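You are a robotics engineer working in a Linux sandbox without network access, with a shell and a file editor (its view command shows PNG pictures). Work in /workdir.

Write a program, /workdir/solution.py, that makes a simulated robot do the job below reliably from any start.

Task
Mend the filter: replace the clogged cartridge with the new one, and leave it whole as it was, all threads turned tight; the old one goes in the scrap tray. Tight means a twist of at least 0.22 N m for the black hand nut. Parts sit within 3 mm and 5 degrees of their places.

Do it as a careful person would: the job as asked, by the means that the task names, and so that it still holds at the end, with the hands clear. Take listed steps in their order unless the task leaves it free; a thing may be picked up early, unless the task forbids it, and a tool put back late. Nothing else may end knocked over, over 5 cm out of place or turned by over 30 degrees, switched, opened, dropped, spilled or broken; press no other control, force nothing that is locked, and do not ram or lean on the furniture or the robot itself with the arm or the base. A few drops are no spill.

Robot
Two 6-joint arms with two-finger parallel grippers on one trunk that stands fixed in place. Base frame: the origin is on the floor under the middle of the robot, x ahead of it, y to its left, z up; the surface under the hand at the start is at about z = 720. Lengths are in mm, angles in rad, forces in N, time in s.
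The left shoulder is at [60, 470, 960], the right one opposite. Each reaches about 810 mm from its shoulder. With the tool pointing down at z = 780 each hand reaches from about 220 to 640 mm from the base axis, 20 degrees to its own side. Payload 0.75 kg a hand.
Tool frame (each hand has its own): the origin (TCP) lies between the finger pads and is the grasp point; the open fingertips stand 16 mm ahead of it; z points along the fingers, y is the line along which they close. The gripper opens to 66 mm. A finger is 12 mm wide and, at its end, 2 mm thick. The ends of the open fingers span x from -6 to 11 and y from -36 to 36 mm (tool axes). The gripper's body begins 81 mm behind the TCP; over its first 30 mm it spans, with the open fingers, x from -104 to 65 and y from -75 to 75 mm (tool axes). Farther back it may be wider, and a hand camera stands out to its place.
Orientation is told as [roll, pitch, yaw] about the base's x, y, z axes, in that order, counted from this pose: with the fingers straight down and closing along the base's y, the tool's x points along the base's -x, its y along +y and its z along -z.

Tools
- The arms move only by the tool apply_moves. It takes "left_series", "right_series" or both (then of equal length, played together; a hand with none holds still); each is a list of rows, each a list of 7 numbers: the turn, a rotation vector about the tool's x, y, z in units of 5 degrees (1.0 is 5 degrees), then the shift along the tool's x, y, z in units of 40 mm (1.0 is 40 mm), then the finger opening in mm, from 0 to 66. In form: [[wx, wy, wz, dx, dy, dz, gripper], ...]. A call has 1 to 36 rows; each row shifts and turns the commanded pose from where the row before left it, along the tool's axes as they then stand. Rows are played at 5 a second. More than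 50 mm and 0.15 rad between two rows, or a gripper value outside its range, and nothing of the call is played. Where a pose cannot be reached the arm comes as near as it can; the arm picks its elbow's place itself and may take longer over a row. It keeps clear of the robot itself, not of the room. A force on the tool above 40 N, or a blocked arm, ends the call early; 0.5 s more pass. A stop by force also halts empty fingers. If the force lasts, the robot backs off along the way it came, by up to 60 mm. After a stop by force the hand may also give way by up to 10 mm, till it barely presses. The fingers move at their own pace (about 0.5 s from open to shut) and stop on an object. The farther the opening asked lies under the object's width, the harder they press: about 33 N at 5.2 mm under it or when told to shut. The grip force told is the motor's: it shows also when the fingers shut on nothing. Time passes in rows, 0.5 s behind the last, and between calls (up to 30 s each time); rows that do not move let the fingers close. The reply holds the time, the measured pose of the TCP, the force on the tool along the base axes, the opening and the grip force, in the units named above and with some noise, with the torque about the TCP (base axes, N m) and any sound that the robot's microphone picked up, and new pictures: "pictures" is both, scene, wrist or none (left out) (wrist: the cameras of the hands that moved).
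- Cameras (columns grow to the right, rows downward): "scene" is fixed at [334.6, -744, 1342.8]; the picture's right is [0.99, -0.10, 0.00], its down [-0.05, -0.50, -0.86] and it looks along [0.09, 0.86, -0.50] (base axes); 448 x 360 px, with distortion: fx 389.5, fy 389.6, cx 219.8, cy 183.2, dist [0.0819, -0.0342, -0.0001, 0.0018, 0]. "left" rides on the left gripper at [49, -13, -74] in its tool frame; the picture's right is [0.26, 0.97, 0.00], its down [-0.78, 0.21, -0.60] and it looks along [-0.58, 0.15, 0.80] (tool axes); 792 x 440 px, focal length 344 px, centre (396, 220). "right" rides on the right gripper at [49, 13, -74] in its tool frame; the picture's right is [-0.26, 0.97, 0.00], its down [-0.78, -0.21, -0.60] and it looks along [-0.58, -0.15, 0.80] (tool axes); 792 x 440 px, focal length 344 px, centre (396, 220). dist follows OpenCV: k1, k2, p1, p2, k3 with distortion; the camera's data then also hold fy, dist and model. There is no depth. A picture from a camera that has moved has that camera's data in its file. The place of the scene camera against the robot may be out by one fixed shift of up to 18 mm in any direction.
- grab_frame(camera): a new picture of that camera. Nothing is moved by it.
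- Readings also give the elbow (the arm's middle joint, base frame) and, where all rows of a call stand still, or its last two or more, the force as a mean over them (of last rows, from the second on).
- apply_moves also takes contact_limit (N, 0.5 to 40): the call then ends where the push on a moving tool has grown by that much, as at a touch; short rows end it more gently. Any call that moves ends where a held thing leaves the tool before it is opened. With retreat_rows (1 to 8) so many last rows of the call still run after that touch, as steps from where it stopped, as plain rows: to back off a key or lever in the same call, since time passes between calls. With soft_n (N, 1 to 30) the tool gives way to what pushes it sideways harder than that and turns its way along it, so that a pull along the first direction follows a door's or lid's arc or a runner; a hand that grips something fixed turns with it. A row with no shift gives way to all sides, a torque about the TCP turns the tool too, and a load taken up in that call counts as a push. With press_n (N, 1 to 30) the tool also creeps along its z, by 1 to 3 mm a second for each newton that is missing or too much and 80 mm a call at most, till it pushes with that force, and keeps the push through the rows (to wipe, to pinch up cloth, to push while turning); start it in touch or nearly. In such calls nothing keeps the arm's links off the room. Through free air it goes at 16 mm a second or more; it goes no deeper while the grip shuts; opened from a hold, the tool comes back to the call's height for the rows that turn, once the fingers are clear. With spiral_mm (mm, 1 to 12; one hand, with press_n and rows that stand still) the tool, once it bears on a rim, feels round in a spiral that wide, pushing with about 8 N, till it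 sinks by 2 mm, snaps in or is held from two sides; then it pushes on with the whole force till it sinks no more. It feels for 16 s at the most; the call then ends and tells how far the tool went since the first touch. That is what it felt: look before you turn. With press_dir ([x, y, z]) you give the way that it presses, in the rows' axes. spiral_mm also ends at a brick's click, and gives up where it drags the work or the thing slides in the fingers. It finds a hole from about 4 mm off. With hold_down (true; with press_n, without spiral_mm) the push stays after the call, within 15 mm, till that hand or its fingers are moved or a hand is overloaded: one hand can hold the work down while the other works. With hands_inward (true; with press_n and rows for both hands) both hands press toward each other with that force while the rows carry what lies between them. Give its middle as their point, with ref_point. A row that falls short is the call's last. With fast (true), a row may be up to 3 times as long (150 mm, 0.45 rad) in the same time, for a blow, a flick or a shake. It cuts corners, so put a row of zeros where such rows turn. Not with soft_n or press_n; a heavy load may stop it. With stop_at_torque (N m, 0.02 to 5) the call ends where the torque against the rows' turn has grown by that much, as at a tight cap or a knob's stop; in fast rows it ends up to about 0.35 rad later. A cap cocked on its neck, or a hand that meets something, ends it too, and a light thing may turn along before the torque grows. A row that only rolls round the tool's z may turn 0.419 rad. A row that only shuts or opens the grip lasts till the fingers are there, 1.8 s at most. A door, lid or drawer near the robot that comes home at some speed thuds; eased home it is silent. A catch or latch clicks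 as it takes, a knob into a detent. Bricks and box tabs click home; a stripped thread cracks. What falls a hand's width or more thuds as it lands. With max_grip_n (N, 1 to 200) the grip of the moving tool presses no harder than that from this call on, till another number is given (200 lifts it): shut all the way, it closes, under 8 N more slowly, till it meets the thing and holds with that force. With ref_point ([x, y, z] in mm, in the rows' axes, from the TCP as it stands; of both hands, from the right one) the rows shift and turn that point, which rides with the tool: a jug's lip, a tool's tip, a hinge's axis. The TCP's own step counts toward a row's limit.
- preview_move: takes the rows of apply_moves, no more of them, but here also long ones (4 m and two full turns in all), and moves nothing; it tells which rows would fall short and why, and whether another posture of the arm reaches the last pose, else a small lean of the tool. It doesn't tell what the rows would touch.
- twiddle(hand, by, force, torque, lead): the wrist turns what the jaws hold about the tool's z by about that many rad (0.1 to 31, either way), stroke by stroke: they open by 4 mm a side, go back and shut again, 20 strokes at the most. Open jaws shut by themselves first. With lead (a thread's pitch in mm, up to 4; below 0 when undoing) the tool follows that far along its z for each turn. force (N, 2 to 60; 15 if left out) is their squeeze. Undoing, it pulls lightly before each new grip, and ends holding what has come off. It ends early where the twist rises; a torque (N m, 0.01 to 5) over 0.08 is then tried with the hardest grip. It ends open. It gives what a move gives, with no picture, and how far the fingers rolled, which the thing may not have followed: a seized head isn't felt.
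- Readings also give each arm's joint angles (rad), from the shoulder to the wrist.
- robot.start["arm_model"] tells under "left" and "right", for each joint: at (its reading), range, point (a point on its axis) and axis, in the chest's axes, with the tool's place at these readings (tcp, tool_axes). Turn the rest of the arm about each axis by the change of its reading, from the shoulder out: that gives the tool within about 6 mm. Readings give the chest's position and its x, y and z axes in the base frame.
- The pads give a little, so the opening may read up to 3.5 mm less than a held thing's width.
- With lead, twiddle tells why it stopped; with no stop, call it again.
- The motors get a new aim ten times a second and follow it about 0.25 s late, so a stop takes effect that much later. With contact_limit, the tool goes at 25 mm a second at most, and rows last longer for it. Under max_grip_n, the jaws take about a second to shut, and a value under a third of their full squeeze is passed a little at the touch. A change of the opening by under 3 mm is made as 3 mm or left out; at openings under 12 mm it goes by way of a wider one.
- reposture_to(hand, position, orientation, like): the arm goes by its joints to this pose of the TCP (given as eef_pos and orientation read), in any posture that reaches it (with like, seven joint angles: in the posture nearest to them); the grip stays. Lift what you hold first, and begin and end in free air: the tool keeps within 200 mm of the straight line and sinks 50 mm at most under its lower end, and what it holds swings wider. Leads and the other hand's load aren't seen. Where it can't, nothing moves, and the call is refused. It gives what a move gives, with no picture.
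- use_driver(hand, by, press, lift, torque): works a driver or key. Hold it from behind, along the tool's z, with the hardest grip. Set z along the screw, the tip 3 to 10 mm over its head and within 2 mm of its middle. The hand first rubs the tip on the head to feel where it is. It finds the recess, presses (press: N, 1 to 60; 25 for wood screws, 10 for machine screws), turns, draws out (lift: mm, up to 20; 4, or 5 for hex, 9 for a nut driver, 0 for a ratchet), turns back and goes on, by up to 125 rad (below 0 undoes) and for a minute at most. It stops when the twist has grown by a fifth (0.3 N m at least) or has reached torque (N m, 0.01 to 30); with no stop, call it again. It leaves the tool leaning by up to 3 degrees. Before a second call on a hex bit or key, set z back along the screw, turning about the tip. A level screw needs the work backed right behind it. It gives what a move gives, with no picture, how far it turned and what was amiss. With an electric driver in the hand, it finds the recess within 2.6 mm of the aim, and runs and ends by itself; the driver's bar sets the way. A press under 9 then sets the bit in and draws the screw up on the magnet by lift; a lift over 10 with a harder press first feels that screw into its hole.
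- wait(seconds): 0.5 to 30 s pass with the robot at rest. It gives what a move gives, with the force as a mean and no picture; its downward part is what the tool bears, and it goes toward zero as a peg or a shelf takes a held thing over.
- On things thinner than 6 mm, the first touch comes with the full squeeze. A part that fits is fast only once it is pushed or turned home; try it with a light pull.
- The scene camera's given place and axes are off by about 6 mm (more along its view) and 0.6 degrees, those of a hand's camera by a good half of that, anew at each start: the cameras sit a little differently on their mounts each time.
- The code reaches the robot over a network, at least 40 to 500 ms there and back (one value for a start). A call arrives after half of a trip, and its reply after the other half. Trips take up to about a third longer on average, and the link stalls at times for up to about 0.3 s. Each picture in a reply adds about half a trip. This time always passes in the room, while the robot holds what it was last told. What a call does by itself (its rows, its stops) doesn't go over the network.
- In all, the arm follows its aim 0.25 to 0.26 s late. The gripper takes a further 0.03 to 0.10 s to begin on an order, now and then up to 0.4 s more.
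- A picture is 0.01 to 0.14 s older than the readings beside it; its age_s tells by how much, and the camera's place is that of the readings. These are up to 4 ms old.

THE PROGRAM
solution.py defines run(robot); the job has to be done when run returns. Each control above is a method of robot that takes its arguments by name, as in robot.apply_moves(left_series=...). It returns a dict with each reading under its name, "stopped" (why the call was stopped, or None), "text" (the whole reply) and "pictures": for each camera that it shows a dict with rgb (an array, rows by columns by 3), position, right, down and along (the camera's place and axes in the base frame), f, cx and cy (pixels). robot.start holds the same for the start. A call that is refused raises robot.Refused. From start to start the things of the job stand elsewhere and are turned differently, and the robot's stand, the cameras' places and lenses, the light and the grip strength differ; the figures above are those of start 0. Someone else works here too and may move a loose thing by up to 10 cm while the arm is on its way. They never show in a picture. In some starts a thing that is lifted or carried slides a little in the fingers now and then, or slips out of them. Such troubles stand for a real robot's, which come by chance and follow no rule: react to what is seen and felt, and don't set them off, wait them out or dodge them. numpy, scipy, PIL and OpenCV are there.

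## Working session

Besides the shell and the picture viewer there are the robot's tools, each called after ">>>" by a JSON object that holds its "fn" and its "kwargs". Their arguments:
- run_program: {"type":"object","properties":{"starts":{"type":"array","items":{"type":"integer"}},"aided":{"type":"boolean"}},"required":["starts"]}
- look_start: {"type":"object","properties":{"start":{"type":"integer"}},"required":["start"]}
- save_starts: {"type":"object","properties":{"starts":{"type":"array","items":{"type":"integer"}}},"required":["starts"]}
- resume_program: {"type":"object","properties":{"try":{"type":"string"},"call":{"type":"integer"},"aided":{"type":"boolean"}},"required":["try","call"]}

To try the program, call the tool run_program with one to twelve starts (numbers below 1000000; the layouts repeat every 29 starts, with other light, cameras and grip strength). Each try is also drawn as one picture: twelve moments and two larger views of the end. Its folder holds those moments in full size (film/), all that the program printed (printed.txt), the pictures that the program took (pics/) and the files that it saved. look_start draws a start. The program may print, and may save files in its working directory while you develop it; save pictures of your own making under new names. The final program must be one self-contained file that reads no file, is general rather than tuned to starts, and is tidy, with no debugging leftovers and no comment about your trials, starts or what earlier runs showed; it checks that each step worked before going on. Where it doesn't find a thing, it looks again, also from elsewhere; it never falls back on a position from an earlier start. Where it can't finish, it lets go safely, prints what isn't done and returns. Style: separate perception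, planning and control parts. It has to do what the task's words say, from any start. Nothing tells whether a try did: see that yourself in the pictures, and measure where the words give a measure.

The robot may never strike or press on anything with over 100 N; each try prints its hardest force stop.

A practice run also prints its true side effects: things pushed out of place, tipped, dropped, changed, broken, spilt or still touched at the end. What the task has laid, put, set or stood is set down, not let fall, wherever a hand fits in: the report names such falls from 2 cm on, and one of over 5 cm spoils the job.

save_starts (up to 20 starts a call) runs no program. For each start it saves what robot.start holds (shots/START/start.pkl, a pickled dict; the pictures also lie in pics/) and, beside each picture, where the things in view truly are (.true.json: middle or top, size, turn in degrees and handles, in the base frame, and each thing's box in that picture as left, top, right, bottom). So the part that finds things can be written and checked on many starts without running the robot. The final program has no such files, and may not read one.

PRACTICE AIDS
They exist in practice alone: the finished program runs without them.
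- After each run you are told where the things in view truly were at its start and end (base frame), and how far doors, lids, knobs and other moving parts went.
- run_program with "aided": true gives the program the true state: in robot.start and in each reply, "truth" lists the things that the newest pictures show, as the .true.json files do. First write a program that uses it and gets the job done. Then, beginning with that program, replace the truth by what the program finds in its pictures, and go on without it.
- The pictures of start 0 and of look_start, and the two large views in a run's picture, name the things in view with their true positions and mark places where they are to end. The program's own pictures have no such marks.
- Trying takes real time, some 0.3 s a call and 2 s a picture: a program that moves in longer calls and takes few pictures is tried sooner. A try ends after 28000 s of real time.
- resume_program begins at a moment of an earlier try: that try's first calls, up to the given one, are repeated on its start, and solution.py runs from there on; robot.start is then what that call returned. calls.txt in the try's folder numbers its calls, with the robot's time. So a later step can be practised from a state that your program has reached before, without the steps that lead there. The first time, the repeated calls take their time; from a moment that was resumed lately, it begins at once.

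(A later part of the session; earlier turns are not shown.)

```bash
cd /workdir; ls; ls dev runs; wc -l dev/*.py; cat dev/lib.py; cat dev/eng.py
```

```text
dev
pics
runs
shots
solution.py
start0
dev:
ba.py
cal.py
cams_007_start20.pkl
chk.py
col.py
e1.py
e2.py
e3.py
e4.py
e5.py
e6.py
eng.py
fing.py
fing2.py
fkt.py
fv.pkl
geo.pkl
lib.py
m.png
m2.png
mont.py
ov.py
sheet0.png
sheet1.png
sheet2.png
sid.py
sid2.py
sid3.py
sid4.py
sid5.py
sid6.py
sid7.py
tab.py

runs:
002_start1
004_start0
005_start0
006_start0
007_start20
007_start25
008_start20
009_start25
009_start28
   33 dev/ba.py
   41 dev/cal.py
   21 dev/chk.py
   22 dev/col.py
   22 dev/e1.py
   17 dev/e2.py
   37 dev/e3.py
   30 dev/e4.py
    8 dev/e5.py
    8 dev/e6.py
   97 dev/eng.py
   22 dev/fing.py
   46 dev/fing2.py
   10 dev/fkt.py
   88 dev/lib.py
   11 dev/mont.py
   23 dev/ov.py
   21 dev/sid.py
   19 dev/sid2.py
   17 dev/sid3.py
    9 dev/sid4.py
   32 dev/sid5.py
   19 dev/sid6.py
   13 dev/sid7.py
   15 dev/tab.py
  681 total
import numpy as np, cv2, pickle, os
from scipy.spatial.transform import Rotation as Rot
R0=np.diag([-1.,1,-1])
def rotv(v): return Rot.from_rotvec(np.asarray(v,float)).as_matrix()
def logv(R): return Rot.from_matrix(R).as_rotvec()
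def Rz(a): return rotv([0,0,a])
def rpy2R(o): return Rot.from_euler('xyz',o).as_matrix()@R0
def R2rpy(R): return Rot.from_matrix(R@R0).as_euler('xyz')
SH={'left':np.array([60,470,960.]),'right':np.array([60,-470,960.])}
def toolR(az,tilt,roll=0):
    return Rz(az)@rotv([0,-tilt,0])@R0@Rz(roll)
def azim(h,p): return np.arctan2(p[1]-SH[h][1],p[0]-SH[h][0])
class Bot:
    def __init__(s,robot):
        s.r=robot; s.last=robot.start; s.n=0; s.log=[]
        s.grip={h:66. if s.last[h+'_finger_gap']>64 else 0. for h in SH}
        s.rec('start',{},robot.start)
    def rec(s,name,kw,r):
        d={k:v for k,v in r.items() if k!='pictures'}
        d['pictures']={c:{**{k:v for k,v in p.items() if k!='rgb'},'png':cv2.imencode('.png',p['rgb'][...,::-1])[1]} for c,p in (r.get('pictures') or {}).items()}
        s.log.append((name,kw,d))
    def save(s): pickle.dump(s.log,open('log.pkl','wb'))
    def call(s,name,**kw):
        r=getattr(s.r,name)(**kw); s.rec(name,kw,r)
        if 'left_eef_pos' in r: s.last=r
        return r
    def pose(s,h): return np.array(s.last[h+'_eef_pos'],float),rpy2R(s.last[h+'_orientation'])
    def rows(s,h,dp,dR,step=30,astep=0.13,hold=0):
        p,R=s.pose(h); w=logv(dR)
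        n=int(max(1,np.ceil(np.linalg.norm(dp)/step),np.ceil(np.linalg.norm(w)/astep)))
        out=[]
        for i in range(n):
            Ri=rotv(w*i/n)@R
            out.append(list(Ri.T@w/n/np.radians(5))+list(Ri.T@np.asarray(dp,float)/n/40)+[s.grip[h]])
        out+=[[0]*6+[s.grip[h]]]*hold
        return [[float(x) for x in r] for r in out]
    def rel(s,h,dp,dR=np.eye(3),step=30,hold=0,**kw):
        rows=s.rows(h,dp,dR,step,hold=hold)
        while rows:
            r=s.call('apply_moves',**{h+'_series':rows[:36]},**kw); rows=rows[36:]
            if r['stopped']: print('STOP',r['stopped']); break
        return r
    def goto(s,h,p,R,it=1,**kw):
        for i in range(it):
            p0,R0_=s.pose(h); r=s.rel(h,np.array(p)-p0,R@R0_.T,**kw)
            p0,R0_=s.pose(h); print(h,'err',np.round(p0-p,1),np.round(np.degrees(logv(R0_@R.T)),2),'F',r[h+'_ft_force'],r[h+'_wrist_torque'],'t',r['clock'])
        return r
    def fingers(s,h,g,**kw):
        s.grip[h]=g; return s.call('apply_moves',**{h+'_series':[[0.]*6+[float(g)]]},**kw)
    def grab(s,c): return s.call('grab_frame',camera=c)
class Kin:
    def __init__(s,start,h):
        m=start['arm_model'][h]; J=[0,1,3,4,5,6]; s.J=J
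        o=np.array([0,0,960.])
        s.q0=np.array(m['at'])[J]; s.pt=np.array(m['point'])[J]+o; ax=np.array(m['axis'])[J]; s.ax=ax/np.linalg.norm(ax,axis=1)[:,None]
        s.p0=np.array(m['tcp'])+o; s.R0=Rot.from_matrix(np.array(m['tool_axes']).T).as_matrix(); s.lim=np.array(m['range'])[J]
    def fk(s,q,jac=False):
        R=np.eye(3); t=np.zeros(3); A=[];P=[]
        for a,p,d in zip(s.ax,s.pt,np.asarray(q)-s.q0):
            A.append(R@a); P.append(R@p+t); Q=cv2.Rodrigues(a*d)[0]; t=t+R@(p-Q@p); R=R@Q
        p=R@s.p0+t; R=R@s.R0
        if not jac: return p,R
        A=np.array(A); return p,R,np.vstack([np.cross(A,p-np.array(P)).T,A.T])
    def ik(s,p,R,q):
        q=np.array(q,float)
        for i in range(60):
            a,B,J=s.fk(q,True); e=np.r_[p-a,200*cv2.Rodrigues(R@B.T)[0].ravel()]
            if np.abs(e).max()<1e-3: break
            J[3:]*=200; d=np.linalg.solve(J.T@J+np.eye(6)*4,J.T@e); q+=d*min(1,0.3/np.abs(d).max())
        return q,np.abs(e).max()
class Arm:
    def __init__(s,b,h):
        s.b=b; s.h=h; s.K=Kin(b.r.start,h); s.qc=None
    def q(s): return np.array(s.b.last[s.h+'_joint angles'])[s.K.J]
    def home(s,q):
        p,R=s.K.fk(q); s.b.call('reposture_to',hand=s.h,position=[float(x) for x in p],orientation=[float(x) for x in R2rpy(R)]); s.qc=np.array(q); s.b.log[-1][2]['qc']=(s.h,[s.qc])
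    def go(s,q,hold=0,**kw):
        n=1
        while True:
            Q=[s.qc+(q-s.qc)*i/n for i in range(n+1)]; P=[s.K.fk(x) for x in Q]
            rows=[np.r_[logv(a[1].T@c[1])/np.radians(5),a[1].T@(c[0]-a[0])/40,s.b.grip[s.h]] for a,c in zip(P,P[1:])]
            if all(np.linalg.norm(r[:3])<1.6 and np.linalg.norm(r[3:6])<0.8 for r in rows): break
            n+=1
        rows=[[float(x) for x in r] for r in rows]+[[0.]*6+[s.b.grip[s.h]]]*hold; Q=Q[1:]+[q]*hold
        while rows:
            r=s.b.call('apply_moves',**{s.h+'_series':rows[:36]},**kw); s.b.log[-1][2]['qc']=(s.h,Q[:36]); rows=rows[36:]; Q=Q[36:]
            if r['stopped']: print('STOP',r['stopped'])
        s.qc=np.array(q); return r
import sys; sys.path.insert(0,'dev'); from ov import *
from scipy.ndimage import map_coordinates
np.set_printoptions(linewidth=200,suppress=True,precision=2)
def rod(v): return cv2.Rodrigues(np.asarray(v,float))[0]
ANG=np.linspace(0,2*np.pi,72,endpoint=False)
def lathe(*prof): return np.vstack([np.c_[r*np.cos(ANG),r*np.sin(ANG),0*ANG+z] for r,z in prof])
def slab(x0,x1,w,rc,*prof):
    a=np.concatenate([np.linspace(0,np.pi/2,10)+k*np.pi/2 for k in range(4)])
    cx=np.repeat([x1-rc,x0+rc,x0+rc,x1-rc],10); cy=np.repeat([w-rc,w-rc,rc-w,rc-w],10)
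    return np.vstack([np.c_[cx+(rc-i)*np.cos(a),cy+(rc-i)*np.sin(a),0*a+z] for i,z in prof])
class Cam:
    def __init__(s,pos,R,f=343.8,c=(396,220)): s.pos=np.array(pos,float); s.R=R; s.f=f; s.c=np.array(c,float)   # R: columns right, down, along
    def px(s,X):
        c=(X-s.pos)@s.R; return c[...,:2]/np.maximum(c[...,2:],1)*s.f+s.c-0.5
    def moved(s,d): return Cam(s.pos+d[:3],rod(np.array(d[3:])/1000)@s.R,s.f,s.c)
def cam_of(p): return Cam(p['position'],Rot.from_matrix(np.array([p['right'],p['down'],p['along']]).T).as_matrix(),p['f'],(p['cx'],p['cy']))
def hull_samples(px,sp=4):
    a=cv2.convexHull(px.astype(np.float32),returnPoints=False).ravel(); b=np.roll(a,-1)
    d=px[b]-px[a]; L=np.linalg.norm(d,axis=1)+1e-9; cs=np.r_[0,np.cumsum(L)]; t=np.arange(0,min(cs[-1],6000),sp); k=np.searchsorted(cs,t,'right')-1
    fr=(t-cs[k])/L[k]; n=np.c_[d[k,1],-d[k,0]]/L[k,None]; p=px[a[k]]+d[k]*fr[:,None]
    n*=np.sign(((p-px.mean(0))*n).sum(1))[:,None]
    return a[k],b[k],fr,p,n,px[a]
def profiles(img,p,n,rng,step=0.5):
    s=np.arange(-rng,rng+1e-6,step); t=np.c_[-n[:,1],n[:,0]]; out=0
    for o in (-1.3,0,1.3):
        q=(p+t*o)[:,None]+n[:,None]*s[None,:,None]
        out=out+cv2.remap(img,q[...,0].astype(np.float32),q[...,1].astype(np.float32),cv2.INTER_LINEAR,borderMode=cv2.BORDER_REPLICATE)/3
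    return s,out
def feats(rgb):
    x=cv2.GaussianBlur(rgb.astype(np.float32),(0,0),0.7); r,g,b=[x[...,i]+6 for i in range(3)]
    br=np.log(b/r); rg=np.log(r/g); sg=lambda v:1/(1+np.exp(-np.clip(v,-30,30)))
    return dict(rgb=x,blue=sg((br-0.3)/0.12),grey=sg((np.log(b/g)+0.36)/0.07)*sg((0.45-rg)/.1),red=sg((rg-0.7)/0.12),dark=sg((np.log(90)-np.log(g))/.15)*sg((np.log(b/g)+0.36)/0.07))
def find_edges(F,kind,p,n,rng,fine):
    if fine:
        s,pr=profiles(F['rgb'],p,n,rng+3); ins=pr[:,s<-1.5].mean(1); out=pr[:,s>1.5].mean(1); d=ins-out; con=np.linalg.norm(d,axis=1)
        v=(pr*(d/(con[:,None]+1e-6))[:,None]).sum(2); g=v[:,:-2]-v[:,2:]; s=s[1:-1]
        _,k=profiles(F[kind],p,n,rng+3); ok=(k[:,:4].mean(1)-k[:,-4:].mean(1)>.4)&(con>15)
    else:
        s,v=profiles(F[kind],p,n,rng+2,1.); g=v[:,:-4]-v[:,4:]; s=s[2:-2]; ok=g.max(1)>.3
    w=np.where(np.abs(s)<=rng,g*np.exp(-.5*(s/rng)**2),-1); i=np.clip(w.argmax(1),1,len(s)-2); r=np.arange(len(i))
    a,b,c=g[r,i-1],g[r,i],g[r,i+1]; off=s[i]+(s[1]-s[0])*np.clip((a-c)/(2*np.minimum(a-2*b+c,-1e-6)),-1,1)
    return off,ok&(np.abs(s[i])<rng)
FING={'right':[[(0,0),(125,0),(292,285),(292,340),(0,330)],[(510,0),(792,0),(792,150),(510,285),(480,245)]]}
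FING['left']=[[(792-x,y) for x,y in P] for P in FING['right']]
def finger_mask(h):
    m=np.zeros((440,792),np.uint8)
    for P in FING[h]: cv2.fillPoly(m,[np.int32(P)],1)
    return cv2.dilate(m[::-1,::-1].copy(),np.ones((31,31),np.uint8))
G0=dict(capr=30,capz=136,capc=1.5,ftr=30,ftz0=26,ftz1=32,x0=-55,x1=95,w=50,rc=18,h=26,ch=3,cb=1.,cr=22,ct=4,tx=75,ty=70,trc=14,tin=4,th=35,tc=1)
def parts(g):
    return {'cap':('filter','blue',lathe((g['capr'],g['capz']),(g['capr'],144-g['capc']),(g['capr']-g['capc'],144)),['nut']),
     'nut':('filter',None,lathe((18.5,156),(18.5,169),(10,171)),[]),
     'tube':('filter',None,lathe((29,g['ftz1']+2),(29,140)),[]),
     'foot':('filter','blue',lathe((g['ftr'],g['ftz0']),(g['ftr'],g['ftz1'])),['tube','cap','nut']),
     'slab':('filter','grey',slab(g['x0'],g['x1'],g['w'],g['rc'],(g['cb'],0),(0,g['cb']),(0,g['h']-g['ch']),(g['ch'],g['h'])),['tube','cap','nut','foot']),
     'cart':('cart','grey',lathe((g['cr'],0),(g['cr'],100)),['tube','cap','nut']),
     'tray':('tray','red',slab(-g['tx'],g['tx'],g['ty'],g['trc'],(g['tin'],0),(0,g['th']-g['tc']),(g['tc'],g['th'])),['tube','cap','nut','cart'])}
def place(V,o): return V@Rz(o[2]/1000).T+[o[0],o[1],720]
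def measure(F,mask,cam,P,O,rng,fine):
    W={k:place(v[2],O[v[0]]) for k,v in P.items()}; H={}
    for k in P:
        if ((W[k]-cam.pos)@cam.R[:,2]).min()>20: H[k]=hull_samples(cam.px(W[k]))
    M={}
    for k,(o,kind,V,occ) in P.items():
        if kind is None or k not in H: continue
        a,b,fr,p,n,_=H[k]; ok=(p>3).all(1)&(p<[788,436]).all(1); ok[ok]=mask[np.int32(p[ok,1]),np.int32(p[ok,0])]==0
        for j in occ:
            if j in H and (P[j][0]==o or np.linalg.norm(W[j].mean(0)-cam.pos)<np.linalg.norm(W[k].mean(0)-cam.pos)):
                ok[ok]=[cv2.pointPolygonTest(H[j][5].astype(np.float32),(float(x),float(y)),True)<-1.5 for x,y in p[ok]]
        if not ok.any(): continue
        a,b,fr,p,n=[x[ok] for x in (a,b,fr,p,n)]; off,ok=find_edges(F,kind,p,n,rng,fine)
        if ok.any(): M[k]=[x[ok] for x in (a,b,fr,p+n*off[:,None],n)]
    return M
def resid(M,cam,P,O):
    out=[]
    for k,(a,b,fr,p,n) in M.items():
        V=P[k][2]; X=place(V[a]*(1-fr[:,None])+V[b]*fr[:,None],O[P[k][0]]); out.append(((cam.px(X)-p)*n).sum(1))
    return np.concatenate(out)
def fit_cam(F,mask,cam,P,O,sched=((25,0),(20,0),(12,0),(8,0),(5,0),(4,0),(2.5,1),(2,1),(2,1))):
    c0=cam; x=np.zeros(6); pr=np.array([8,8,8,50,50,50.])
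    for rng,fine in sched:
        M=measure(F,mask,c0.moved(x),P,O,rng,fine); sc=max(.5,rng/4)
        for it in range(3):
            r=resid(M,c0.moved(x),P,O); J=np.array([(resid(M,c0.moved(x+d*.01),P,O)-r)/.01 for d in np.eye(6)]).T
            w=1/(1+(r/sc)**2)/sc**2/4
            x=x-np.linalg.solve(J.T@(J*w[:,None])+np.diag(pr**-2),J.T@(w*r)+x/pr**2)
    return c0.moved(x),M,resid(M,c0.moved(x),P,O)
def objects(d):
    T={t['name']:t for t in d['truth']}; f=T['clear filter housing']
    return dict(filter=np.r_[f['centre'][:2],np.radians(T['water filter base']['yaw'])*1000],cart=np.r_[T['new cartridge']['centre'][:2],0],tray=np.r_[T['filter scrap']['top'][:2],np.radians(T['filter scrap']['yaw'])*1000])
def draw(rgb,cam,P,O,M,s=2):
    im=cv2.resize(rgb[...,::-1],None,fx=s,fy=s,interpolation=cv2.INTER_CUBIC); q=lambda p:np.int32(np.clip((p+.5)*s-.5,-9999,9999)*16)
    for k,v in P.items():
        if v[1]: cv2.polylines(im,[q(hull_samples(cam.px(place(v[2],O[v[0]])))[5])],True,(0,255,0),1,16,4)
    for k,m in M.items():
        for p in q(m[3]): cv2.circle(im,tuple(p),20,(255,0,255),-1,16,4)
    return im[::-1,::-1]
```

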